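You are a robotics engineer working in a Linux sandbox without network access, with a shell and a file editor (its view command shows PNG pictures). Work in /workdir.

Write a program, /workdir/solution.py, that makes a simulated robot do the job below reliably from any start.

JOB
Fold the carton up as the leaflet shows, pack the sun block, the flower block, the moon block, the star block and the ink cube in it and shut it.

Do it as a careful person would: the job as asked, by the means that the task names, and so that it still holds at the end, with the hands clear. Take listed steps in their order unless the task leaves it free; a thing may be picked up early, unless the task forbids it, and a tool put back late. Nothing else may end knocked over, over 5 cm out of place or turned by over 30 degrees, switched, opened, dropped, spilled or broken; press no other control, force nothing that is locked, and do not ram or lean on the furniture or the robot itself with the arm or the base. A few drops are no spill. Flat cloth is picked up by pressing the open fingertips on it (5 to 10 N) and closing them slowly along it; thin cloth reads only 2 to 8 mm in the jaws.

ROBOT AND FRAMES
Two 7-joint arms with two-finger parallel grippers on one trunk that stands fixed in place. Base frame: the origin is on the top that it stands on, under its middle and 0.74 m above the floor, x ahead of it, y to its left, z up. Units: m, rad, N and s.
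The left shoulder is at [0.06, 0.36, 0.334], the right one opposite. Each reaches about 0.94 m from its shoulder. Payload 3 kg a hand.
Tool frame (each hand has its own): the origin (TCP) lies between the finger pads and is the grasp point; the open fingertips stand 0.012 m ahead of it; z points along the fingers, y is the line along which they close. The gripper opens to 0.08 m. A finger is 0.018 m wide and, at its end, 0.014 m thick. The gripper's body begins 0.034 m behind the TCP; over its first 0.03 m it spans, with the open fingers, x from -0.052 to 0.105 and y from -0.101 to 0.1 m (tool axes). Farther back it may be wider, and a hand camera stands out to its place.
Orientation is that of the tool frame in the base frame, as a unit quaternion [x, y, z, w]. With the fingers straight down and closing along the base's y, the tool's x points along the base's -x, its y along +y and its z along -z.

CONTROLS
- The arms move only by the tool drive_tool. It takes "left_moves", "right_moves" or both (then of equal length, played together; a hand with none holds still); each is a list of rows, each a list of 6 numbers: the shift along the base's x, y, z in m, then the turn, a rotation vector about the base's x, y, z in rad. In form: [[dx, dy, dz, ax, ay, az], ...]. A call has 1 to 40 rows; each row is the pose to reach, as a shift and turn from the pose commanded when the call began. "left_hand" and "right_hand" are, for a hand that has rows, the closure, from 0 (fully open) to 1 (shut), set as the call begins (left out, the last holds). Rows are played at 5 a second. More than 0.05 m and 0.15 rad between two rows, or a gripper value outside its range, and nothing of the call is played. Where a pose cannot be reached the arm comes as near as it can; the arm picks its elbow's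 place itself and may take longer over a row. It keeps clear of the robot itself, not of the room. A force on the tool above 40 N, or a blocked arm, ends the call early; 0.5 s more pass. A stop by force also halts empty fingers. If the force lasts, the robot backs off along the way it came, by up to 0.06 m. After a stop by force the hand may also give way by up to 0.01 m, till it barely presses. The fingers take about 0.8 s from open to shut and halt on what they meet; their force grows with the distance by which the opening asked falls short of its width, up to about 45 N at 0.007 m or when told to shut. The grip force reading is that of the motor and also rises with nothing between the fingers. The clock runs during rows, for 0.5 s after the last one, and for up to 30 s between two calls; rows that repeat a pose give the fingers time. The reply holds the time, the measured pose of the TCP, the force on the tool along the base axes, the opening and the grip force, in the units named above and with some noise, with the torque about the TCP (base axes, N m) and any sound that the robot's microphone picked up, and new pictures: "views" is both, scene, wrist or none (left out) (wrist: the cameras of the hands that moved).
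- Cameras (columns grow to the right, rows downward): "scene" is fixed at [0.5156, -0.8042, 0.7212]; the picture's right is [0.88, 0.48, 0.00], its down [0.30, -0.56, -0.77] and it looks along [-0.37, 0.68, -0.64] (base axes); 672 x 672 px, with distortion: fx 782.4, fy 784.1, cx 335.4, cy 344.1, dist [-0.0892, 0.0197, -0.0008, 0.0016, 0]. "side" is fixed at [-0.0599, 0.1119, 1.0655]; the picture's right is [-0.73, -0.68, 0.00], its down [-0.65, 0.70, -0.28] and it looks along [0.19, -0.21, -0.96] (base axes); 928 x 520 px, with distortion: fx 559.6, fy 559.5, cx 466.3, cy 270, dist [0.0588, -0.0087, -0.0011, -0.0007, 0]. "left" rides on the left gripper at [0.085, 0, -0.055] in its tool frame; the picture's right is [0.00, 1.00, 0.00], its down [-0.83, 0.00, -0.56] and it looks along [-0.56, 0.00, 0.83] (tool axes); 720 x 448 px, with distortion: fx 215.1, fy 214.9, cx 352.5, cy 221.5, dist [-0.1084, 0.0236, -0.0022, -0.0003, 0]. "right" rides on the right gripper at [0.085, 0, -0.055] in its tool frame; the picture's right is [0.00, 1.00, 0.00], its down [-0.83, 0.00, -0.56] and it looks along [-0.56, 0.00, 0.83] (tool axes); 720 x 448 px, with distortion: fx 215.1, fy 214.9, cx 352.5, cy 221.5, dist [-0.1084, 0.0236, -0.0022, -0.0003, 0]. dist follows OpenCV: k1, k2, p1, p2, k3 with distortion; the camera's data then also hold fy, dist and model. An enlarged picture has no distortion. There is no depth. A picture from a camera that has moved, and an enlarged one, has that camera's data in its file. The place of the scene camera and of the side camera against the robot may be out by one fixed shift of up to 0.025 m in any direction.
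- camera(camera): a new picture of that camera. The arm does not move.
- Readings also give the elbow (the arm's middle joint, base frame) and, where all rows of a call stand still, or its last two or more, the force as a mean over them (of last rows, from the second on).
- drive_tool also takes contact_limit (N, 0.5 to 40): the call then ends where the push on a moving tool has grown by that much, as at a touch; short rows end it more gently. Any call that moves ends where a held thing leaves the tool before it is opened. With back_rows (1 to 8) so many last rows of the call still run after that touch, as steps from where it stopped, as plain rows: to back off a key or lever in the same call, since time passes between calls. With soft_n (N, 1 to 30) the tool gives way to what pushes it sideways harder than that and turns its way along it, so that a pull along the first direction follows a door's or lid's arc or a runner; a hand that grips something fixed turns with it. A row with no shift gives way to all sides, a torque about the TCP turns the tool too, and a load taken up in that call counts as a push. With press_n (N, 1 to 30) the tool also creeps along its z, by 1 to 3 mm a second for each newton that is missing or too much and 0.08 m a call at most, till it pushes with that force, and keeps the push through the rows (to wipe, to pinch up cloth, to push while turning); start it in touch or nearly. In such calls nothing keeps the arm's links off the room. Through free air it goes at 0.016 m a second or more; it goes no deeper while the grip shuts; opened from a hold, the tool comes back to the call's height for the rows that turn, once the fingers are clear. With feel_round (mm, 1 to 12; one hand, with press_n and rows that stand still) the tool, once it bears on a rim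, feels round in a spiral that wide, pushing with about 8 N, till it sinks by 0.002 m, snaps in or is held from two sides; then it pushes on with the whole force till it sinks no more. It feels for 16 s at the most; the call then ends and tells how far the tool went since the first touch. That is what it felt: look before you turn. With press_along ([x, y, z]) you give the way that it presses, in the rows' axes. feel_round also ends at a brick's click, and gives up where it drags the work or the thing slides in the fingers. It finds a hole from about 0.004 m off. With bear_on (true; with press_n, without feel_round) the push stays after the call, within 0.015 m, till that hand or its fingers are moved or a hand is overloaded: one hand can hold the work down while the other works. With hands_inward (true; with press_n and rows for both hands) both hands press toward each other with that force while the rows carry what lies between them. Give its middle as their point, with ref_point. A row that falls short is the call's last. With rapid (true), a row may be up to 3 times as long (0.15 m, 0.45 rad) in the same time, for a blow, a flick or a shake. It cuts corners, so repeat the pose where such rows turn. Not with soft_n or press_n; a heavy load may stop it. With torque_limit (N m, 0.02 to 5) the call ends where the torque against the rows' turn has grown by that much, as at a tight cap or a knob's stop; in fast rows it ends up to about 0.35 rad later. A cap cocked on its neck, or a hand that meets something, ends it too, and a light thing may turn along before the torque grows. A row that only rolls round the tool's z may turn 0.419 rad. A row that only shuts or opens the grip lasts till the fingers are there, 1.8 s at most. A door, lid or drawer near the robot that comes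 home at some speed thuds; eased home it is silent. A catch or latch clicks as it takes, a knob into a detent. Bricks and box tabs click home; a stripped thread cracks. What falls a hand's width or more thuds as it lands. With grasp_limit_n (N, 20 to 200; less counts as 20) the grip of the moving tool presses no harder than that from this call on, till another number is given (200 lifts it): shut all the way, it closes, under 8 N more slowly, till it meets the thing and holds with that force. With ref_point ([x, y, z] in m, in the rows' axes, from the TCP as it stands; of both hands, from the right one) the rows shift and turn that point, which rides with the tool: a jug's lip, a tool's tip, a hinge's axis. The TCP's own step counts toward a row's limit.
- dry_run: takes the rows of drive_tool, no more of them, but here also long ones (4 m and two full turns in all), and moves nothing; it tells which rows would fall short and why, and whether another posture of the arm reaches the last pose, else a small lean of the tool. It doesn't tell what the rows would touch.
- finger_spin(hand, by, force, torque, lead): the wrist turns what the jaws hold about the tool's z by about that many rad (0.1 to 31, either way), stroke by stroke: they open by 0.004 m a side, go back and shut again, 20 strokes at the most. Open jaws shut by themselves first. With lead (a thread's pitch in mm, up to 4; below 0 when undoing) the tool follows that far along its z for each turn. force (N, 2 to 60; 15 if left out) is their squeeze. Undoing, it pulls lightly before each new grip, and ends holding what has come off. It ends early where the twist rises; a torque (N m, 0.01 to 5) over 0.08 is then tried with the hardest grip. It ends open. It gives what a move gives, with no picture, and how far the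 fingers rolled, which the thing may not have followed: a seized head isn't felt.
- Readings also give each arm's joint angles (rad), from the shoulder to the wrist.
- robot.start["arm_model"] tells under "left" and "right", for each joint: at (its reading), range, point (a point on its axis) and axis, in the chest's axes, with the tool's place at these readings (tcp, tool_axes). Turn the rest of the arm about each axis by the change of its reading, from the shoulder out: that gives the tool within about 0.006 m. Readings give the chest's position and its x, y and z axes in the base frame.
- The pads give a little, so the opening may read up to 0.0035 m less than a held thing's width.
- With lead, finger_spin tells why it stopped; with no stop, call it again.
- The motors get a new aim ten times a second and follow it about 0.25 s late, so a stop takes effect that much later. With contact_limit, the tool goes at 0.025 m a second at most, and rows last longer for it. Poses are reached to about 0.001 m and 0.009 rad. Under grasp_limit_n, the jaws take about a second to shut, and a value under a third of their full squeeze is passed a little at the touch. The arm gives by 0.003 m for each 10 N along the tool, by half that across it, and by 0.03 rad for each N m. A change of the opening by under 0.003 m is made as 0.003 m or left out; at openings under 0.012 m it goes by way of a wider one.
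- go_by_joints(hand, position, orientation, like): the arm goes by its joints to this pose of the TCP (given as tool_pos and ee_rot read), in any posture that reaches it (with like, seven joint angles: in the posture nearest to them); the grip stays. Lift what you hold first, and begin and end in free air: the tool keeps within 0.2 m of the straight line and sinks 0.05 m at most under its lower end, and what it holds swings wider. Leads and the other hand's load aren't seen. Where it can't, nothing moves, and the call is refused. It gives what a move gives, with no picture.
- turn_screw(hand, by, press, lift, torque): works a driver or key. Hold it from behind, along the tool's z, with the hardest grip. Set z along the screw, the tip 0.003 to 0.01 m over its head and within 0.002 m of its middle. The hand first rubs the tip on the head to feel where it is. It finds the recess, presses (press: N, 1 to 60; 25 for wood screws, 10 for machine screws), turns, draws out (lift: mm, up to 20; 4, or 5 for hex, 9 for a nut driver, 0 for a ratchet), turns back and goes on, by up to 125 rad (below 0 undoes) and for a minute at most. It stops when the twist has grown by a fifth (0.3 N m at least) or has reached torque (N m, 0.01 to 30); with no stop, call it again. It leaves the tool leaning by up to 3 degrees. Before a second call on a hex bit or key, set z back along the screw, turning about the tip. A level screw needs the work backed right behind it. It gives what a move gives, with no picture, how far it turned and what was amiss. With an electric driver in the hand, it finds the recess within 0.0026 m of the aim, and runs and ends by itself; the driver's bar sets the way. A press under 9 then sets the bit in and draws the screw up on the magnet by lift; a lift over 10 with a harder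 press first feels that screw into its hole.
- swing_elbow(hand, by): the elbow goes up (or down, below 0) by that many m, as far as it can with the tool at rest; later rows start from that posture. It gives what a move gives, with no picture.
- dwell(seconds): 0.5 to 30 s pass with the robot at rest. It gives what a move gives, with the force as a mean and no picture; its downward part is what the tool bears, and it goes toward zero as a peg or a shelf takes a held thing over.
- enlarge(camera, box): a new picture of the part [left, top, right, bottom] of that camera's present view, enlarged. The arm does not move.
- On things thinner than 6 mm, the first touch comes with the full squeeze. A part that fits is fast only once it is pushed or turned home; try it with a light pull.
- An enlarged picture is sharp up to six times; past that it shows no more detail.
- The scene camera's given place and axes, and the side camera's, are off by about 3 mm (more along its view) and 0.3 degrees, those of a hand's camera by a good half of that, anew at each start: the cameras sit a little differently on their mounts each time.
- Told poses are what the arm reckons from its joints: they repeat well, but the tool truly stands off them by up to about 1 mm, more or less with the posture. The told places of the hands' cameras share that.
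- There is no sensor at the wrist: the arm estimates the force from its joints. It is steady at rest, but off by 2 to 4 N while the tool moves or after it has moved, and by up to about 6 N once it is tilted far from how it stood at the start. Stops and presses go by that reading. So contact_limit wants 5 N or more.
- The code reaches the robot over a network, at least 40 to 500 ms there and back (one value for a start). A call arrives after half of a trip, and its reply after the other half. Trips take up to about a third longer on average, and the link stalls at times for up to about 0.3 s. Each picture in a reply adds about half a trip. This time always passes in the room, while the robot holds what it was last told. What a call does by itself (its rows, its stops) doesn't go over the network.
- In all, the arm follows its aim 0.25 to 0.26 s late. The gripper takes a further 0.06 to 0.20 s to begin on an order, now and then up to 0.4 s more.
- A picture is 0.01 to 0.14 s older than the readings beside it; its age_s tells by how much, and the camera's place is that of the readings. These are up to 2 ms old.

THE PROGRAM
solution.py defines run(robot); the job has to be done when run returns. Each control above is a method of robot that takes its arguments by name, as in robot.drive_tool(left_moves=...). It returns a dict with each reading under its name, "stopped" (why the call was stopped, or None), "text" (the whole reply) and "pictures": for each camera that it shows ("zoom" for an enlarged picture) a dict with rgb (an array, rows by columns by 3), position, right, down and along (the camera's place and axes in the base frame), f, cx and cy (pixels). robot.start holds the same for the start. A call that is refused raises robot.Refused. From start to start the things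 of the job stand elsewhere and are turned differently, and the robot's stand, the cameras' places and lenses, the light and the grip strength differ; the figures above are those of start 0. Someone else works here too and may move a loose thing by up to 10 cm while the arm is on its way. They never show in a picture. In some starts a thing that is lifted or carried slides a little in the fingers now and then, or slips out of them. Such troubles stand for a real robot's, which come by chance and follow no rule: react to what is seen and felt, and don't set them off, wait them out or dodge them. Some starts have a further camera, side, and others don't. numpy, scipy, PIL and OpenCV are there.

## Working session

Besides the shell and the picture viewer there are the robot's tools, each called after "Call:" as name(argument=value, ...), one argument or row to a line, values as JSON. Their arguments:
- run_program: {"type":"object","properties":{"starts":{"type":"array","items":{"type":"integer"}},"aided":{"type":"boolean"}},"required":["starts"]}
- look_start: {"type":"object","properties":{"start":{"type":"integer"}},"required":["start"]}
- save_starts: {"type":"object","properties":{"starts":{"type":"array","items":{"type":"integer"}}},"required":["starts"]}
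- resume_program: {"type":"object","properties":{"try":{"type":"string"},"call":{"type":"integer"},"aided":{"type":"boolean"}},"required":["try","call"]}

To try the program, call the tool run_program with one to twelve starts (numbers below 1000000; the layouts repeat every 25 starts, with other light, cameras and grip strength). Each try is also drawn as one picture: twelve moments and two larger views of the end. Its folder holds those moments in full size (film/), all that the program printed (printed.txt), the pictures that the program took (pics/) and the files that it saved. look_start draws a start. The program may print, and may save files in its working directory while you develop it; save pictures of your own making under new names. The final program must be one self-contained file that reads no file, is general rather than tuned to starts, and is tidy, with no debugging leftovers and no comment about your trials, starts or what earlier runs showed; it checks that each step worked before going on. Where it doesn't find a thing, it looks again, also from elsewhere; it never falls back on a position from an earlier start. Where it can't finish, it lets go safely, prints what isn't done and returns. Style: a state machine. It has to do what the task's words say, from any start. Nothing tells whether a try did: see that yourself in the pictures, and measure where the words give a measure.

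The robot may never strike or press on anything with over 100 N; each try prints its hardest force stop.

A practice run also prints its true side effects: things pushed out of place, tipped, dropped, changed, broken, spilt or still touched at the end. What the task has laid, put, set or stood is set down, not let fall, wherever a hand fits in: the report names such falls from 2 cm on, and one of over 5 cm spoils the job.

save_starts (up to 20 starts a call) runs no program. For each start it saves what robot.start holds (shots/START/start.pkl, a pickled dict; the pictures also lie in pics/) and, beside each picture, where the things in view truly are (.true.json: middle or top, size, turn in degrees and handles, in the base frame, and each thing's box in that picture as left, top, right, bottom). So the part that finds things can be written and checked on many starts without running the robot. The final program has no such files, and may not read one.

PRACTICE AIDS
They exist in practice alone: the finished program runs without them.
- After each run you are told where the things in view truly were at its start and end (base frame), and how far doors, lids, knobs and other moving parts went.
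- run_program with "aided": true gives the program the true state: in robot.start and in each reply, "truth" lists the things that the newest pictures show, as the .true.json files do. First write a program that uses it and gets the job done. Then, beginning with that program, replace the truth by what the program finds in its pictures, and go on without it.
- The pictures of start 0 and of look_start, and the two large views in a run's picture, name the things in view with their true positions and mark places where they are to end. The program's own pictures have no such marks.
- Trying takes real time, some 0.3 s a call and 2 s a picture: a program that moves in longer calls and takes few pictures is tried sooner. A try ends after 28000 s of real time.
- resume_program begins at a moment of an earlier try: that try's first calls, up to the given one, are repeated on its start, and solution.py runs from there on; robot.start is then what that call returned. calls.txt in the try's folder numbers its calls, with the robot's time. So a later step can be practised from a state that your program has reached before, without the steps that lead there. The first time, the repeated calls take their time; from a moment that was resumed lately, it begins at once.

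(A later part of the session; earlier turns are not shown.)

```bash
cd /workdir && cat src/b_view.py && sed -n 1,150p src/c_model.py
```

```text
# ---------------------------------------------------------------- pictures

class View:
    """A picture and the camera that took it."""

    FINGERTIPS = 0.27   # slope, in the camera's axes, below which the hand is in the picture

    def __init__(self, picture, flip=np.eye(3), shift=np.zeros(3)):
        self.rgb = picture["rgb"]
        self.focal = np.array([picture["f"], picture.get("fy", picture["f"])])
        self.centre = np.array([picture["cx"], picture["cy"]]) - 0.5
        self.distortion = picture.get("dist", np.zeros(5))
        self.axes = flip @ np.array([picture[key] for key in ("right", "down", "along")]).T
        self.position = flip @ picture["position"] * 1000 + self.axes @ shift

    def project(self, points):
        """Pixels of points; those behind the camera or far to its side land outside the picture."""
        seen = (np.asarray(points, float) - self.position) @ self.axes
        depth = np.maximum(seen[..., 2], 0.35 * np.hypot(seen[..., 0], seen[..., 1]) + 1e-6)
        x, y = seen[..., 0] / depth, seen[..., 1] / depth
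        k1, k2, p1, p2, k3 = self.distortion
        r2 = x * x + y * y
        gain = 1 + r2 * (k1 + r2 * (k2 + r2 * k3))
        bent = np.stack([x * gain + 2 * p1 * x * y + p2 * (r2 + 2 * x * x),
                         y * gain + 2 * p2 * x * y + p1 * (r2 + 2 * y * y)], -1)
        return bent * self.focal + self.centre


def mount_error(view, pose, opening):
    """How far a hand's camera sits from its told place, in its own axes, judged by the dark finger pads in its picture."""
    width, tip, heel = 9.2, 8.9, -5.7
    rim = np.array([(width, z, 1, 0) for z in np.linspace(heel + 1, tip - 1, 10)]
                   + [(y, z, 0, np.sign(z)) for y in np.linspace(2, width - 1, 6) for z in (tip, heel)])
    inside, outside = (np.array([[9.3, side * (opening / 2 + y), z] for side in (1, -1) for y, z in rim[:, :2] + by * rim[:, 2:]])
                       @ pose.axes.T + pose.position for by in (-0.6, 0.6))
    light = blurred(np.log(view.rgb.mean(2) + 4), 0.7)

    def contrast(shift):
        dark, bright = (sampled(light, view.project(points - view.axes @ shift)) for points in (inside, outside))
        return np.clip(bright - dark, -0.1, 0.8).sum()

    tries = np.mgrid[-5:6, -5:6, -6:7:2].reshape(3, -1).T
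    return climbed(contrast, max(tries, key=contrast), np.diag([0.5, 0.5, 1.0]), 3)


# Points on the edges of a thing, in its own axes. `along` runs along the edge, with the yellower side on its right.
# The columns of `weights` tell how much a point counts as a step in yellowness, as any edge, and as cut flutes.
Marks = namedtuple("Marks", "points along weights")


def marks_along(corners, weights, spacing=5.0):
    points, along = [], []
    for start, end in zip(np.array(corners[:-1], float), np.array(corners[1:], float)):
        count = max(1, round(np.linalg.norm(end - start) / spacing))
        points += [start + (end - start) * (index + 0.5) / count for index in range(count)]
        along += [(end - start) / np.linalg.norm(end - start)] * count
    return Marks(np.array(points), np.array(along), np.tile(weights, (len(points), 1)))


def blurred(image, sigma):
    return cv2.GaussianBlur(image, (0, 0), sigma)


def disc(size):
    return cv2.getStructuringElement(cv2.MORPH_ELLIPSE, (size, size))


def sampled(image, pixels):
    """The values of an image between its pixels; beyond its rim they are those of the rim."""
    pixels = np.clip(pixels, 0, np.array(image.shape[1::-1]) - 1.001)
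    (column, row), (x, y) = pixels.astype(int).T, (pixels % 1).T.reshape(2, -1, *[1] * (image.ndim - 2))
    return ((1 - y) * ((1 - x) * image[row, column] + x * image[row, column + 1])
            + y * ((1 - x) * image[row + 1, column] + x * image[row + 1, column + 1]))


def climbed(score, values, steps, halvings=2):
    """Goes uphill by the given steps, and then by smaller ones."""
    values = np.array(values, float)
    best = score(values)
    for size in 0.5 ** np.arange(halvings + 1):
        moved = True
        while moved:
            moved = False
            for step in np.r_[steps, -steps] * size:
                new = score(values + step)
                if new > best:
                    values, best, moved = values + step, new, True
    return values


class Plan:
    """A picture redrawn as from straight above, with a pixel to the mm at some height, and the edges in it.

    Card is told from the table by its yellowness, log(green / blue), which shadows and the light's colour hardly change.
    With `darken_red`, the pink rubber of a block stands out against wood.
    """

    def __init__(self, view, around, height=0.0, contrast=1.0, darken_red=0.0):
        self.eye, self.height, self.corner = view.position, height, np.zeros(2)
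        bounds = self.pixels(around)
        self.corner = np.floor(bounds.min(0))
        columns, rows = np.ceil(bounds.max(0) - self.corner).astype(int)
        x, y = np.meshgrid(np.arange(columns) + self.corner[0], np.arange(rows) + self.corner[1])
        source = view.project(np.dstack([x, y, np.full_like(x, height)])).astype(np.float32)
        colour = np.log(cv2.remap(view.rgb.astype(np.float32), source, None, cv2.INTER_LINEAR) + 4)
        limit = np.minimum(view.rgb.shape[1::-1], [np.inf, view.centre[1] + view.FINGERTIPS * view.focal[1]]) - 1
        self.seen = cv2.erode(((source > 0) & (source < limit)).all(2).astype(np.uint8), disc(9), borderValue=0)
        self.red, self.yellow = colour[..., 0] - colour[..., 1], colour[..., 1] - colour[..., 2]
        self.light = colour.mean(2) - darken_red * self.red
        self.edges = self._edges(contrast)

    def _edges(self, contrast):
        def slopes(image):
            return np.array([cv2.Sobel(image, -1, 1, 0), cv2.Sobel(image, -1, 0, 1)]) / 8

        # A step in yellowness counts less again if it is far greater than the one sought.
        step = slopes(blurred(self.yellow, 1.2)) / (0.012 * contrast)
        step /= np.hypot(np.hypot(*step), 1) * (1 + (np.hypot(*step) / 4) ** 2)
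        edge = slopes(blurred(self.light, 0.8)) / (0.03 * contrast)
        x, y = edge / np.hypot(np.hypot(*edge), 1)

        # Flutes are the only edges whose brightness changes along them as well as across.
        dx, dy = slopes(self.light)
        xx, xy, yy = (blurred(product, 1.3) for product in (dx * dx, dx * dy, dy * dy))
        weaker, stronger = ((xx + yy + sign * np.hypot(xx - yy, 2 * xy)) / 2 for sign in (-1, 1))
        flutes = np.sqrt(np.maximum(weaker - 0.03 * stronger, 0))
        flutes = flutes / (flutes + 0.08)
        return np.dstack([*step, x * x - y * y, 2 * x * y, 3 * (flutes - blurred(flutes, 6))]) * self.seen[..., None]

    def _scale(self, points):
        return (self.eye[2] - self.height) / np.maximum(self.eye[2] - points[..., 2:], 20)

    def pixels(self, points):
        return self.eye[:2] + (points[..., :2] - self.eye[:2]) * self._scale(points) - self.corner

    def _probes(self, marks, place):
        """Where marks fall in the plan, and the pattern of edges that each stands for."""
        points = place.point(marks.points)
        pixels = self.pixels(points)
        along = (self.pixels(points + marks.along @ place.axes.T) - pixels) / self._scale(points)
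        length = np.linalg.norm(along, axis=1) + 1e-6
        x, y = along[:, 1] / length, -along[:, 0] / length
        step, edge, dark = marks.weights.T * np.minimum(length, 1)
        pattern = np.c_[step * x, step * y, edge * (x * x - y * y), edge * 2 * x * y, dark]
        return pixels.astype(np.float32), pattern.astype(np.float32), self._scale(points)

    def support(self, marks, place):
        """How well the picture bears out each mark, and how well it would at best."""
        pixels, pattern, _ = self._probes(marks, place)
        found = sampled(self.edges, pixels)
        return (found * pattern).sum(1), np.linalg.norm(pattern, axis=1) * sampled(self.seen, pixels)

    def score(self, marks, place):
        found, best = self.support(marks, place)
        return found.sum() - 0.1 * best.sum()

    def quality(self, marks, place):
        found, best = self.support(marks, place)
        return found.sum() / max(best.sum(), 0.6 * np.linalg.norm(marks.weights, axis=1).sum())

    def search(self, marks, guess, reach, swing, step=4.0):
        """The place that suits the marks best within `reach` (one value, or x and y) and `swing` degrees of a guess."""
        few = Marks(*(part[::1 + len(marks.points) // 160] for part in marks))
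        coarse = np.pad(blurred(self.edges, 0.55 * step), ((1, 1), (1, 1), (0, 0)))
        rows, columns = coarse.shape[:2]
        shifts = [np.arange(-(span // step), span // step + 1, dtype=np.float32) * step for span in np.broadcast_to(reach, 2)]
        lever = np.linalg.norm(few.points[:, :2], axis=1).mean()
        tried = []
        for yaw in guess.yaw + np.linspace(-swing, swing, 1 + 2 * int(np.radians(swing) * lever / step + 1)):
            pixels, pattern, scale = self._probes(few, guess._replace(yaw=yaw))
            column, row = (np.clip(pixels[:, [axis]] + scale * shifts[axis] + 1.5, 0, size - 1).astype(np.int32)
                           for axis, size in enumerate((columns, rows)))
            found = coarse.reshape(rows * columns, -1).take(row[:, :, None] * columns + column[:, None, :], axis=0)
            scores = (found.reshape(len(pixels), -1, found.shape[-1]) @ pattern[:, :, None]).sum(0).reshape(found.shape[1:3])
            j, i = np.unravel_index(scores.argmax(), scores.shape)
            tried.append((scores.max(), Place(guess.x + shifts[0][i], guess.y + shifts[1][j], yaw)))
        return max((self.refine(marks, place, step / 2) for _, place in sorted(tried)[-5:]), key=lambda place: self.score(marks, place))

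    def refine(self, marks, place, step=1.0):
        lever = np.radians(np.linalg.norm(marks.points[:, :2], axis=1).mean())
        return Place(*climbed(lambda values: self.score(marks, Place(*values)), place, np.diag([step, step, step / lever])))


# ---------------------------------------------------------------- the things

CARD = 3.0
SIDE_HINGE, FRONT_HINGE, BACK_HINGE, WING_HINGE = 81.8, 72.4, 71.5, 78.0
WALL, FRONT_LENGTH, LID, WING = 48.5, 103.6, 133.5, 40.0
NEAR, FAR = 1, -1
FRONT, BACK = -1, 1
SIDE_NAME = {NEAR: "near side", FAR: "far side"}
TRAY = (310.0, 75.0, 10.0)
LEAFLET_WIDTH, LEAFLET_SLOPE, LEAFLET_LEAN = 420.0, 306.0, 30.0
SHUT_FINGERS = np.array([[x * width, y * depth, TIP - height] for x in (1, -1) for y in (1, -1) for height, width, depth in
                         ((0.5, 9.3, 13), (16, 9.5, 14), (21, 10, 18), (26, 10.3, 22), (31, 10.7, 25.5))])

SIDES = ("near side", "far side")
WINGS = ("near wing", "far wing")
EARS = {FRONT: {FAR: "far front ear", NEAR: "near front ear"}, BACK: {FAR: "far back ear", NEAR: "near back ear"}}
RIM = {"front wall": 89, "wall top": 86, "inner wall": 94, "near side": 89, "far side": 89,
       "near front ear": 90, "far front ear": 90}    # the folds that are fast once the tabs have clicked

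Panel = namedtuple("Panel", "parent outward outline")   # the outline begins on the panel's hinge


def panels():
    """The panels of the flat blank, each after the one that it hangs on."""
    def across(parent, start, end, first, last=None):
        last = last or first
        return Panel(parent, (0, np.sign(end - start)), [(-first, start), (first, start), (last, end), (-last, end)])

    lid = BACK_HINGE + 48.9
    found = {"base": across(None, -FRONT_HINGE, BACK_HINGE, SIDE_HINGE),
             "front wall": across("base", -FRONT_HINGE, -120.9, 83),
             "wall top": across("front wall", -120.9, -127.7, 78.5),
             "inner wall": across("wall top", -127.7, -FRONT_HINGE - FRONT_LENGTH, 77),
             "back wall": across("base", BACK_HINGE, lid, 81.7),
             "lid": across("back wall", lid, lid + LID, WING_HINGE),
             "flap": across("lid", lid + LID, 294, 72, 62)}
    for side, word in ((NEAR, "near"), (FAR, "far")):
        found[f"{word} side"] = Panel("base", (side, 0), [
            (side * u, v) for u, v in ((SIDE_HINGE, -68.5), (SIDE_HINGE, 68.5), (SIDE_HINGE + WALL, 68.5), (SIDE_HINGE + WALL, -68.5))])
        for end, name, tip in ((-1, "front", 128), (1, "back", 125)):
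            found[f"{word} {name} ear"] = Panel(f"{word} side", (0, end), [
                (side * u, end * v) for u, v in ((84.7, 68.5), (128.7, 68.5), (128.7, tip - 20), (118.7, tip), (84.7, tip))])
        found[f"{word} wing"] = Panel("lid", (side, 0), [
            (side * (WING_HINGE + height), lid + v) for v, height in
            ((7, 0), (8, 6), (13, 15), (23, 24), (38, 33), (52, WING), (110, WING), (126, 0))])
    return found


class Carton:
    """The carton's place, the angle of each of its folds, and the edges that a camera sees of it."""

    PANELS = panels()
    HINGES = list(PANELS)[1:]
    ORIGIN = np.array([-140, -190])     # of the map of the flat blank

    def __init__(self):
        self.place = None
        self.angle = dict.fromkeys(self.HINGES, 0.0)
        self.latched = False
        self.map = np.full((2 * 500, 2 * 280), -1, np.int16)
        rims = []
        for index, panel in enumerate(self.PANELS.values()):
            corners = np.array(panel.outline, np.float32)
            cv2.fillPoly(self.map, [np.round(2 * (corners - self.ORIGIN)).astype(np.int32)], index)
            corners = np.c_[corners, np.zeros(len(corners))][::int(np.sign(cv2.contourArea(corners, True)))]
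            rims.append(marks_along([*corners, corners[0]], index, 4))
        self.points, self.along, owner = map(np.concatenate, zip(*rims))
        self.owner = owner[:, 0]
        self.outward = np.cross(self.along, UP)
        self.beyond = self._panel_at(self.points + self.outward)
        self.opposite = self._panel_at(self.points + 4 * self.outward)
        self.gap = (self.beyond < 0) & (self.opposite >= 0)

    def _panel_at(self, points):
        column, row = np.moveaxis(np.clip(2 * (points[..., :2] - self.ORIGIN) + 0.5, 0, [559, 999]).astype(int), -1, 0)
        return self.map[row, column]

    def _frames(self, angle):
        """The axes and origins that take each panel from the flat blank to where it is folded."""
        frames = {None: (np.eye(3), UP * CARD / 2)}
        for name, panel in self.PANELS.items():
            axes, origin = frames[panel.parent]
            fold = turn((panel.outward[1], -panel.outward[0], 0), angle.get(name, 0.0))
            pivot = np.array([*panel.outline[0], 0])
            frames[name] = axes @ fold, origin + axes @ (pivot - fold @ pivot)
        return map(np.array, zip(*list(frames.values())[1:]))

    def marks(self, eye, angle, only=None):
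        """The edges (of some panels only) seen from a point in the carton's axes, if the folds stand at these angles."""
        axes, origins = self._frames(angle)
        points, along, outward = (np.einsum("nij,nj->ni", axes[self.owner], part) for part in (self.points, self.along, self.outward))
        points += origins[self.owner]
        faces = axes[self.owner, :, 2]
        sight = (eye - points) / np.linalg.norm(eye - points, axis=1, keepdims=True)
        facing = (faces * sight).sum(1)
        inner, free = np.sign(facing), self.beyond < 0
        bend = np.arccos(np.clip((faces * axes[self.beyond, :, 2]).sum(1), -1, 1)) * ~free
        crease = ~free & (bend < 0.7) & (facing > 0)
        gap = self.gap & ((faces * axes[self.opposite, :, 2]).sum(1) > 0.95)
        cut = np.clip(1.6 * (outward * sight).sum(1) - 0.3, 0, 1) * (free & ~gap)
        fluted = np.abs(self.along[:, 1]) > 0.3

        level = np.clip(3 * faces[:, 2] - 1.5, 0, 1)
        flutes = cut * fluted
        step = level * ((free & ~gap) - flutes - 0.3 * crease)
        edge = np.minimum(3 * np.abs(facing), 1) * np.where(free, (1 - level + gap) * (0.8 - 0.8 * flutes), 0.3 * np.minimum(bend, 1))
        weights = np.c_[step, np.maximum(edge, 0.7 * (cut - flutes)), 1.5 * flutes]
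        outset = -2.2 * crease - inner * CARD / 2 * np.tan(np.minimum(bend, 1.8) / 2)
        points += outset[:, None] * outward + (CARD / 2 * inner * (flutes < 0.4))[:, None] * faces

        # A mark is hidden where the line of sight to it passes through another panel.
        near = (points + sight - origins[:, None]) @ axes
        far = (eye - origins[:, None]) @ axes
        share = near[..., 2:] / (near[..., 2:] - far[..., 2:])
        others = np.where(np.arange(len(axes))[:, None] == self.owner, -2, np.arange(len(axes))[:, None])
        hidden = (self._panel_at(near + share * (far - near)) == others) & (share[..., 0] > 0) & (share[..., 0] < 1)
        shown = ~hidden.any(0) & (np.abs(weights).sum(1) > 0.05)
        shown &= np.array([only is None or name in only for name in self.PANELS])[self.owner]
        return Marks(points[shown], along[shown], weights[shown])

    def find(self, plan, hinges=(), reach=110, swing=20):
        """Fits the place and the named folds to a plan, and returns the quality of the fit.

        The fine place rests on the firm panels alone, since the others spring back by unknown angles.
        """
        def marks(only=None, **changed):
            return self.marks(self.place.local(plan.eye), self.angle | changed, only)

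        def score(name, angle):
            return plan.score(marks(**{name: angle}), self.place) - 0.02 * abs(angle - expected[name])

        expected, firm = dict(self.angle), ["base"]
        for name in self.HINGES:
            if name in RIM and self.latched or self.PANELS[name].parent in firm and abs(expected[name]) < 5 and name not in hinges:
                firm.append(name)
        self.place = plan.search(marks(), self.place, reach, swing)
        self.place = plan.search(marks(firm), self.place, 6, 2, 2.0)
        if "lid" in hinges:
            self.angle = max((self.angle | {"back wall": back, "lid": lid} for back in range(29, 90, 4) for lid in range(0, 97, 4)),
                             key=lambda angle: plan.score(marks(**angle), self.place))
        for name in sorted(hinges, key=self.HINGES.index):
            step = 1.0 if name in ("back wall", "lid") else 2.5
            best = max(np.arange(0, 125, step), key=lambda angle: score(name, angle))
            self.angle[name] = climbed(lambda values: score(name, values[0]), [best], np.array([[step / 2]]), 1)[0]
        return plan.quality(marks(), self.place)

    def latch(self):
        self.latched = True
        self.angle.update(RIM)
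```

Call:
run_program(
  starts=[1001,1024,1022,1003,1007,1010,1012,1015,1017,1019,1000,1020],
  aided=false,
)

```text
start 1001: the program ran to its end; ended at 967 s after 422 calls; force stops 0; side effects: none; picture: runs/124_start1001/film.png
truly, at the start (base frame, m): carton middle [0.144, 0.151, 0.002], turned -4.0 degrees; sun block middle [0.251, -0.142, 0.014], turned 88.0 degrees; carton inside top [0.144, 0.153, 0.003], turned -4.0 degrees; flower block middle [0.19, -0.14, 0.014], turned 88.0 degrees; moon block middle [0.068, -0.134, 0.014], turned 88.0 degrees; star block middle [0.007, -0.132, 0.014], turned 88.0 degrees; ink cube middle [0.129, -0.137, 0.014], turned 88.0 degrees; desk fan vanes middle [0.65, -0.733, 0.325], turned to 0.0 degrees (shut 0.0, open 180.0); desk fan speed dial middle [0.65, -0.705, 0.107], turned to 0.0 degrees (shut 0.0, open 120.0); desk fan middle [0.65, -0.775, 0.26], turned 180.0 degrees
truly, at the end (base frame, m): carton middle [0.196, 0.044, 0.002], turned -18.0 degrees; sun block middle [0.209, 0.076, 0.013], turned -18.0 degrees; carton inside top [0.196, 0.046, 0.003], turned -18.0 degrees; flower block middle [0.225, 0.036, 0.013], turned -17.0 degrees; moon block middle [0.169, 0.053, 0.013], turned 73.0 degrees; ink cube middle [0.161, 0.018, 0.013], turned 73.0 degrees; folded yellow t-shirt middle [0.087, 0.585, 0.031], turned 91.0 degrees; folded yellow t-shirt middle [0.077, 0.581, 0.01], turned 89.0 degrees; carton right front ear middle [0.224, -0.037, 0.025], turned to 89.6 degrees (shut 90.0, open 0.0); order tray middle [0.129, -0.135, 0.005], turned 178.0 degrees; carton wall top middle [0.175, -0.021, 0.051], turned to 88.9 degrees (shut 90.0, open 0.0)
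truly, parts that move: desk fan vanes turns from 0 (shut) to 180 (open) degrees: 0 at the start, 0 to 0 on the way, 0 at the end; desk fan speed dial turns from 0 (shut) to 120 (open) degrees: 0 at the start, 0 to 0 on the way, 0 at the end; carton right front ear turns from 90 (shut) to 0 (open) degrees: -0 at the start, -1.8 to 141.8 on the way, 89.6 at the end; carton inner wall turns from 90 (shut) to 0 (open) degrees: 0 at the start, 0 to 108.9 on the way, 90.2 at the end; carton wall top turns from 90 (shut) to 0 (open) degrees: -0 at the start, -0.2 to 97.4 on the way, 88.9 at the end; carton front wall turns from 90 (shut) to 0 (open) degrees: -0 at the start, -0 to 90.6 on the way, 89.4 at the end; carton right side turns from 90 (shut) to 0 (open) degrees: -0 at the start, -0.1 to 135.9 on the way, 91.4 at the end; carton right lid wing turns from 90 (shut) to 0 (open) degrees: 0 at the start, 0 to 158.8 on the way, 94.6 at the end

start 1024: the program ran to its end; ended at 1018 s after 406 calls; force stops 0; side effects: none; picture: runs/124_start1024/film.png
truly, at the start (base frame, m): carton middle [0.169, 0.13, 0.002], turned 15.0 degrees; sun block middle [0.24, -0.138, 0.014], turned 96.0 degrees; carton inside top [0.169, 0.132, 0.003], turned 15.0 degrees; flower block middle [0.179, -0.144, 0.014], turned 96.0 degrees; moon block middle [0.058, -0.155, 0.014], turned 96.0 degrees; star block middle [-0.003, -0.161, 0.014], turned 96.0 degrees; ink cube middle [0.119, -0.15, 0.014], turned 96.0 degrees; carton right front ear middle [0.297, 0.064, 0.002], turned to -0.0 degrees (shut 90.0, open 0.0); desk fan vanes middle [0.65, -0.733, 0.325], turned to 0.0 degrees (shut 0.0, open 180.0); desk fan speed dial middle [0.65, -0.705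, 0.107], turned to 0.0 degrees (shut 0.0, open 120.0); carton right side middle [0.272, 0.158, 0.002], turned to 0.0 degrees (shut 90.0, open 0.0); carton inner wall middle [0.209, -0.016, 0.002], turned to 0.0 degrees (shut 90.0, open 0.0); carton wall top middle [0.202, 0.01, 0.002], turned to -0.0 degrees (shut 90.0, open 0.0)
truly, at the end (base frame, m): carton middle [0.195, 0.042, 0.002], turned -18.0 degrees; sun block middle [0.207, 0.072, 0.013], turned -18.0 degrees; carton inside top [0.196, 0.043, 0.003], turned -18.0 degrees; flower block middle [0.224, 0.032, 0.013], turned -17.0 degrees; moon block middle [0.169, 0.047, 0.013], turned 73.0 degrees; star block middle [0.214, 0.0, 0.013], turned 72.0 degrees; ink cube middle [0.158, 0.015, 0.013], turned 72.0 degrees; folded yellow t-shirt middle [0.087, 0.585, 0.031], turned 91.0 degrees; folded yellow t-shirt middle [0.077, 0.581, 0.01], turned 89.0 degrees; carton right front ear middle [0.223, -0.039, 0.025], turned to 89.6 degrees (shut 90.0, open 0.0); carton wall top middle [0.174, -0.024, 0.051], turned to 88.9 degrees (shut 90.0, open 0.0); order tray middle [0.119, -0.149, 0.005], turned -174.0 degrees
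truly, parts that move: carton right front ear turns from 90 (shut) to 0 (open) degrees: -0 at the start, -2.3 to 143 on the way, 89.6 at the end; desk fan vanes turns from 0 (shut) to 180 (open) degrees: 0 at the start, 0 to 0 on the way, 0 at the end; desk fan speed dial turns from 0 (shut) to 120 (open) degrees: 0 at the start, 0 to 0 on the way, 0 at the end; carton right side turns from 90 (shut) to 0 (open) degrees: 0 at the start, 0 to 136.3 on the way, 91.4 at the end; carton inner wall turns from 90 (shut) to 0 (open) degrees: 0 at the start, 0 to 107.1 on the way, 90.3 at the end; carton wall top turns from 90 (shut) to 0 (open) degrees: -0 at the start, -0.1 to 97.4 on the way, 88.9 at the end; carton front wall turns from 90 (shut) to 0 (open) degrees: -0 at the start, -0.1 to 90.7 on the way, 89.4 at the end; carton left front ear turns from 90 (shut) to 0 (open) degrees: -0 at the start, -0.5 to 151.9 on the way, 89.6 at the end

start 1022: the program ran to its end; ended at 1107 s after 443 calls; force stops 0; side effects: none; picture: runs/124_start1022/film.png
truly, at the start (base frame, m): carton middle [0.179, -0.177, 0.002], turned -152.0 degrees; sun block middle [0.042, 0.123, 0.014], turned -95.0 degrees; carton inside top [0.18, -0.179, 0.003], turned -152.0 degrees; flower block middle [0.102, 0.117, 0.014], turned -95.0 degrees; moon block middle [0.224, 0.105, 0.014], turned -95.0 degrees; star block middle [0.284, 0.099, 0.014], turned -95.0 degrees; ink cube middle [0.163, 0.111, 0.014], turned -95.0 degrees; yellow t-shirt middle [0.481, 0.3, 0.036], its own corners (two of the hem, then the upper outer ends) [[0.402, 0.295, 0.005], [0.474, 0.303, 0.005], [0.53, 0.201, 0.005], [0.426, 0.376, 0.005]], the middle of its top edge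 [0.565, 0.277, 0.009], 20% lying open; blue basket middle [0.478, 0.29, 0.04], turned -90.0 degrees; box folding leaflet middle [0.482, -0.206, 0.133], turned -79.0 degrees; carton left lid wing middle [0.354, -0.299, 0.002], turned to 0.0 degrees (shut 90.0, open 0.0); carton left back ear middle [0.318, -0.211, 0.002], turned to 0.0 degrees (shut 90.0, open 0.0)
truly, at the end (base frame, m): carton middle [0.194, -0.066, 0.002], turned -167.0 degrees; sun block middle [0.202, -0.103, 0.013], turned -76.0 degrees; carton inside top [0.194, -0.068, 0.003], turned -167.0 degrees; flower block middle [0.221, -0.06, 0.013], turned -76.0 degrees; moon block middle [0.165, -0.075, 0.013], turned 13.0 degrees; star block middle [0.213, -0.027, 0.013], turned 13.0 degrees; ink cube middle [0.156, -0.038, 0.013], turned -77.0 degrees; box folding leaflet middle [0.485, -0.202, 0.133], turned -79.0 degrees; fabric ink pad middle [0.506, -0.622, 0.015], turned -84.0 degrees; folded yellow t-shirt middle [0.163, -0.635, 0.031], turned -89.0 degrees; folded yellow t-shirt middle [0.173, -0.631, 0.01], turned -91.0 degrees; green tray middle [0.508, -0.66, 0.008], turned -87.0 degrees; fabric stamp middle [0.51, -0.7, 0.035], turned -90.0 degrees; carton left lid wing middle [0.269, -0.053, 0.032], turned to 93.1 degrees (shut 90.0, open 0.0); carton left back ear middle [0.263, -0.12, 0.026], turned to 89.4 degrees (shut 90.0, open 0.0); carton left side middle [0.274, -0.047, 0.026], turned to 89.4 degrees (shut 90.0, open 0.0)
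truly, parts that move: carton left lid wing turns from 90 (shut) to 0 (open) degrees: 0 at the start, 0 to 156.4 on the way, 93.1 at the end; carton left back ear turns from 90 (shut) to 0 (open) degrees: 0 at the start, -0.7 to 140.6 on the way, 89.4 at the end; carton lid flap turns from 90 (shut) to 0 (open) degrees: 0 at the start, 0 to 117.8 on the way, 87.2 at the end; carton lid turns from 90 (shut) to 0 (open) degrees: 0 at the start, -2.7 to 92.7 on the way, 92.4 at the end; carton right lid wing turns from 90 (shut) to 0 (open) degrees: 0 at the start, 0 to 151.5 on the way, 90.1 at the end; carton left front ear turns from 90 (shut) to 0 (open) degrees: -0 at the start, -0.7 to 142.6 on the way, 89.6 at the end; carton left side turns from 90 (shut) to 0 (open) degrees: -0 at the start, -0 to 134.8 on the way, 89.4 at the end; carton wall top turns from 90 (shut) to 0 (open) degrees: -0 at the start, -0.2 to 97.4 on the way, 89.3 at the end

start 1003: the program ran to its end; ended at 1008 s after 415 calls; force stops 0; side effects: none; picture: runs/124_start1003/film.png
truly, at the start (base frame, m): carton middle [0.146, -0.139, 0.002], turned 166.0 degrees; sun block middle [0.027, 0.115, 0.014], turned -92.0 degrees; carton inside top [0.146, -0.141, 0.003], turned 166.0 degrees; flower block middle [0.088, 0.113, 0.014], turned -92.0 degrees; moon block middle [0.21, 0.11, 0.014], turned -92.0 degrees; star block middle [0.271, 0.108, 0.014], turned -92.0 degrees; ink cube middle [0.149, 0.112, 0.014], turned -92.0 degrees; box folding leaflet middle [0.452, -0.194, 0.133], turned -101.0 degrees; yellow t-shirt middle [0.481, 0.299, 0.036], its own corners (two of the hem, then the upper outer ends) [[0.402, 0.295, 0.005], [0.474, 0.303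, 0.005], [0.53, 0.201, 0.005], [0.426, 0.376, 0.005]], the middle of its top edge [0.565, 0.276, 0.009], 20% lying open; blue basket middle [0.478, 0.29, 0.04], turned -90.0 degrees
truly, at the end (base frame, m): carton middle [0.194, -0.076, 0.002], turned -166.0 degrees; sun block middle [0.204, -0.112, 0.013], turned -77.0 degrees; carton inside top [0.195, -0.077, 0.003], turned -166.0 degrees; flower block middle [0.223, -0.07, 0.013], turned -76.0 degrees; moon block middle [0.168, -0.083, 0.013], turned 13.0 degrees; star block middle [0.214, -0.036, 0.013], turned 14.0 degrees; ink cube middle [0.16, -0.047, 0.013], turned -77.0 degrees; box folding leaflet middle [0.452, -0.194, 0.133], turned -100.0 degrees; fabric ink pad middle [0.506, -0.622, 0.015], turned -84.0 degrees; folded yellow t-shirt middle [0.163, -0.635, 0.031], turned -89.0 degrees; folded yellow t-shirt middle [0.173, -0.631, 0.01], turned -91.0 degrees; green tray middle [0.508, -0.66, 0.008], turned -87.0 degrees; fabric stamp middle [0.51, -0.7, 0.035], turned -90.0 degrees; carton left lid wing middle [0.269, -0.062, 0.032], turned to 93.2 degrees (shut 90.0, open 0.0); carton left back ear middle [0.263, -0.129, 0.026], turned to 89.4 degrees (shut 90.0, open 0.0); carton left side middle [0.273, -0.056, 0.026], turned to 89.7 degrees (shut 90.0, open 0.0)
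truly, parts that move: carton left lid wing turns from 90 (shut) to 0 (open) degrees: 0 at the start, 0 to 156.7 on the way, 93.2 at the end; carton inner wall turns from 90 (shut) to 0 (open) degrees: 0 at the start, 0 to 108.2 on the way, 90 at the end; carton left front ear turns from 90 (shut) to 0 (open) degrees: -0 at the start, -0.7 to 140.5 on the way, 89.6 at the end; carton wall top turns from 90 (shut) to 0 (open) degrees: -0 at the start, -0.3 to 97.8 on the way, 89.1 at the end; carton front wall turns from 90 (shut) to 0 (open) degrees: -0 at the start, -0 to 90.6 on the way, 89.4 at the end; carton left side turns from 90 (shut) to 0 (open) degrees: -0 at the start, -0 to 134.9 on the way, 89.7 at the end; carton right front ear turns from 90 (shut) to 0 (open) degrees: -0 at the start, -0 to 151.8 on the way, 89.6 at the end; carton left back ear turns from 90 (shut) to 0 (open) degrees: 0 at the start, -0.7 to 142.8 on the way, 89.4 at the end

start 1007: the program ran to its end; ended at 1042 s after 425 calls; force stops 0; side effects: none; picture: runs/124_start1007/film.png
truly, at the start (base frame, m): carton middle [0.107, -0.189, 0.002], turned 162.0 degrees; sun block middle [0.035, 0.104, 0.014], turned -85.0 degrees; carton inside top [0.107, -0.19, 0.003], turned 162.0 degrees; flower block middle [0.096, 0.109, 0.014], turned -85.0 degrees; moon block middle [0.218, 0.119, 0.014], turned -85.0 degrees; star block middle [0.278, 0.125, 0.014], turned -85.0 degrees; ink cube middle [0.157, 0.114, 0.014], turned -85.0 degrees; yellow t-shirt middle [0.481, 0.299, 0.036], its own corners (two of the hem, then the upper outer ends) [[0.402, 0.295, 0.005], [0.474, 0.303, 0.005], [0.53, 0.201, 0.005], [0.426, 0.376, 0.005]], the middle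 of its top edge [0.565, 0.276, 0.009], 20% lying open; blue basket middle [0.478, 0.29, 0.04], turned -90.0 degrees; box folding leaflet middle [0.401, -0.256, 0.133], turned -92.0 degrees; carton left front ear middle [0.238, -0.129, 0.002], turned to -0.0 degrees (shut 90.0, open 0.0); carton left side middle [0.208, -0.222, 0.002], turned to -0.0 degrees (shut 90.0, open 0.0)
truly, at the end (base frame, m): carton middle [0.194, -0.078, 0.002], turned -165.0 degrees; sun block middle [0.202, -0.114, 0.013], turned -75.0 degrees; carton inside top [0.194, -0.079, 0.003], turned -165.0 degrees; flower block middle [0.219, -0.072, 0.013], turned -75.0 degrees; moon block middle [0.161, -0.088, 0.013], turned 15.0 degrees; star block middle [0.211, -0.039, 0.013], turned 14.0 degrees; ink cube middle [0.153, -0.052, 0.013], turned -75.0 degrees; box folding leaflet middle [0.406, -0.255, 0.133], turned -91.0 degrees; fabric ink pad middle [0.506, -0.622, 0.015], turned -84.0 degrees; folded yellow t-shirt middle [0.163, -0.635, 0.031], turned -89.0 degrees; folded yellow t-shirt middle [0.173, -0.631, 0.01], turned -91.0 degrees; green tray middle [0.508, -0.66, 0.008], turned -87.0 degrees; fabric stamp middle [0.51, -0.7, 0.035], turned -90.0 degrees; carton left lid wing middle [0.268, -0.062, 0.033], turned to 92.7 degrees (shut 90.0, open 0.0); carton left back ear middle [0.264, -0.13, 0.026], turned to 89.4 degrees (shut 90.0, open 0.0); carton left side middle [0.273, -0.057, 0.026], turned to 89.3 degrees (shut 90.0, open 0.0)
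truly, parts that move: carton left front ear turns from 90 (shut) to 0 (open) degrees: -0 at the start, -0.2 to 140.2 on the way, 89.6 at the end; carton left side turns from 90 (shut) to 0 (open) degrees: -0 at the start, -0 to 134.4 on the way, 89.3 at the end; carton inner wall turns from 90 (shut) to 0 (open) degrees: 0 at the start, 0 to 106.9 on the way, 90.5 at the end; carton wall top turns from 90 (shut) to 0 (open) degrees: -0 at the start, -0.3 to 98.4 on the way, 88.7 at the end; carton front wall turns from 90 (shut) to 0 (open) degrees: -0 at the start, -0 to 90.6 on the way, 89.4 at the end; carton left lid wing turns from 90 (shut) to 0 (open) degrees: 0 at the start, 0 to 155.8 on the way, 92.7 at the end; carton left back ear turns from 90 (shut) to 0 (open) degrees: 0 at the start, -0.2 to 139.8 on the way, 89.4 at the end; carton right front ear turns from 90 (shut) to 0 (open) degrees: -0 at the start, -0 to 152.6 on the way, 89.6 at the end

start 1010: the program ran to its end; ended at 1232 s after 459 calls; force stops 0; side effects: none; picture: runs/124_start1010/film.png
truly, at the start (base frame, m): carton middle [0.162, -0.109, 0.002], turned -173.0 degrees; sun block middle [0.059, 0.13, 0.014], turned -87.0 degrees; carton inside top [0.162, -0.111, 0.003], turned -173.0 degrees; flower block middle [0.12, 0.133, 0.014], turned -87.0 degrees; moon block middle [0.242, 0.14, 0.014], turned -87.0 degrees; star block middle [0.302, 0.143, 0.014], turned -87.0 degrees; ink cube middle [0.181, 0.137, 0.014], turned -87.0 degrees; yellow t-shirt middle [0.481, 0.35, 0.036], its own corners (two of the hem, then the upper outer ends) [[0.402, 0.345, 0.005], [0.474, 0.353, 0.005], [0.53, 0.251, 0.005], [0.426, 0.426, 0.005]], the middle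 of its top edge [0.565, 0.327, 0.009], 20% lying open; blue basket middle [0.478, 0.34, 0.04], turned -90.0 degrees; box folding leaflet middle [0.496, -0.121, 0.133], turned -83.0 degrees
truly, at the end (base frame, m): carton middle [0.195, -0.074, 0.002], turned -165.0 degrees; sun block middle [0.205, -0.112, 0.013], turned -75.0 degrees; carton inside top [0.195, -0.076, 0.003], turned -165.0 degrees; flower block middle [0.223, -0.069, 0.013], turned -76.0 degrees; moon block middle [0.169, -0.084, 0.013], turned 14.0 degrees; star block middle [0.213, -0.035, 0.013], turned 14.0 degrees; ink cube middle [0.158, -0.047, 0.013], turned -75.0 degrees; box folding leaflet middle [0.501, -0.122, 0.133], turned -83.0 degrees; fabric ink pad middle [0.506, -0.572, 0.015], turned -84.0 degrees; folded yellow t-shirt middle [0.163, -0.585, 0.031], turned -89.0 degrees; folded yellow t-shirt middle [0.173, -0.581, 0.01], turned -91.0 degrees; fabric stamp middle [0.51, -0.65, 0.035], turned -90.0 degrees; green tray middle [0.508, -0.61, 0.008], turned -87.0 degrees; carton left lid wing middle [0.269, -0.059, 0.032], turned to 93.4 degrees (shut 90.0, open 0.0); carton left back ear middle [0.265, -0.127, 0.026], turned to 89.4 degrees (shut 90.0, open 0.0); carton left side middle [0.274, -0.054, 0.026], turned to 89.6 degrees (shut 90.0, open 0.0)
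truly, parts that move: carton left side turns from 90 (shut) to 0 (open) degrees: -0 at the start, -0 to 134.8 on the way, 89.6 at the end; carton lid flap turns from 90 (shut) to 0 (open) degrees: 0 at the start, 0 to 116.7 on the way, 87.1 at the end; carton left lid wing turns from 90 (shut) to 0 (open) degrees: 0 at the start, 0 to 156.8 on the way, 93.4 at the end; carton left front ear turns from 90 (shut) to 0 (open) degrees: -0 at the start, -0.6 to 142.1 on the way, 89.6 at the end; carton front wall turns from 90 (shut) to 0 (open) degrees: -0 at the start, -0 to 90.6 on the way, 89.4 at the end; carton wall top turns from 90 (shut) to 0 (open) degrees: -0 at the start, -0.3 to 98 on the way, 88.7 at the end; carton inner wall turns from 90 (shut) to 0 (open) degrees: 0 at the start, 0 to 109.5 on the way, 90.4 at the end; carton lid turns from 90 (shut) to 0 (open) degrees: 0 at the start, -2 to 92.9 on the way, 92.5 at the end

start 1012: the program ran to its end; ended at 941 s after 416 calls; force stops 0; side effects: none; picture: runs/124_start1012/film.png
truly, at the start (base frame, m): carton middle [0.19, -0.155, 0.002], turned 172.0 degrees; sun block middle [0.049, 0.151, 0.014], turned -95.0 degrees; carton inside top [0.19, -0.157, 0.003], turned 172.0 degrees; flower block middle [0.11, 0.145, 0.014], turned -95.0 degrees; moon block middle [0.231, 0.134, 0.014], turned -95.0 degrees; star block middle [0.292, 0.128, 0.014], turned -95.0 degrees; ink cube middle [0.171, 0.139, 0.014], turned -95.0 degrees; box folding leaflet middle [0.5, -0.056, 0.133], turned -84.0 degrees; yellow t-shirt middle [0.481, 0.349, 0.036], its own corners (two of the hem, then the upper outer ends) [[0.402, 0.345, 0.005], [0.474, 0.353, 0.005], [0.53,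 0.251, 0.005], [0.426, 0.426, 0.005]], the middle of its top edge [0.565, 0.326, 0.009], 20% lying open; blue basket middle [0.478, 0.34, 0.04], turned -90.0 degrees; carton left front ear middle [0.309, -0.074, 0.002], turned to -0.0 degrees (shut 90.0, open 0.0); order tray middle [0.171, 0.139, 0.005], turned -5.0 degrees; carton left side middle [0.295, -0.17, 0.002], turned to -0.0 degrees (shut 90.0, open 0.0)
truly, at the end (base frame, m): carton middle [0.195, -0.069, 0.002], turned -167.0 degrees; carton inside top [0.195, -0.07, 0.003], turned -167.0 degrees; moon block middle [0.165, -0.078, 0.013], turned 13.0 degrees; star block middle [0.213, -0.029, 0.013], turned 13.0 degrees; ink cube middle [0.157, -0.044, 0.013], turned -77.0 degrees; box folding leaflet middle [0.507, -0.056, 0.133], turned -83.0 degrees; fabric ink pad middle [0.506, -0.572, 0.015], turned -84.0 degrees; folded yellow t-shirt middle [0.163, -0.585, 0.031], turned -89.0 degrees; folded yellow t-shirt middle [0.173, -0.581, 0.01], turned -91.0 degrees; fabric stamp middle [0.51, -0.65, 0.035], turned -90.0 degrees; green tray middle [0.508, -0.61, 0.008], turned -87.0 degrees; carton left lid wing middle [0.27, -0.055, 0.032], turned to 93.5 degrees (shut 90.0, open 0.0); carton left back ear middle [0.264, -0.123, 0.026], turned to 89.4 degrees (shut 90.0, open 0.0); carton left side middle [0.274, -0.05, 0.026], turned to 89.8 degrees (shut 90.0, open 0.0); carton lid middle [0.197, -0.076, 0.05], turned to 92.9 degrees (shut 90.0, open 0.0)
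truly, parts that move: carton left front ear turns from 90 (shut) to 0 (open) degrees: -0 at the start, -1.1 to 142.1 on the way, 89.6 at the end; carton left side turns from 90 (shut) to 0 (open) degrees: -0 at the start, -0 to 135.2 on the way, 89.8 at the end; carton left lid wing turns from 90 (shut) to 0 (open) degrees: 0 at the start, 0 to 157.1 on the way, 93.5 at the end; carton lid flap turns from 90 (shut) to 0 (open) degrees: 0 at the start, 0 to 115.6 on the way, 86.8 at the end; carton inner wall turns from 90 (shut) to 0 (open) degrees: 0 at the start, 0 to 106.1 on the way, 90.1 at the end; carton wall top turns from 90 (shut) to 0 (open) degrees: -0 at the start, -0.2 to 98.1 on the way, 89 at the end; carton front wall turns from 90 (shut) to 0 (open) degrees: -0 at the start, -0 to 90.6 on the way, 89.4 at the end; carton right front ear turns from 90 (shut) to 0 (open) degrees: -0 at the start, -0.6 to 149.1 on the way, 89.6 at the end

start 1015: the program ran to its end; ended at 997 s after 349 calls; force stops 6, the hardest at 50 N; side effects: order tray was pushed out of place; picture: runs/124_start1015/film.png
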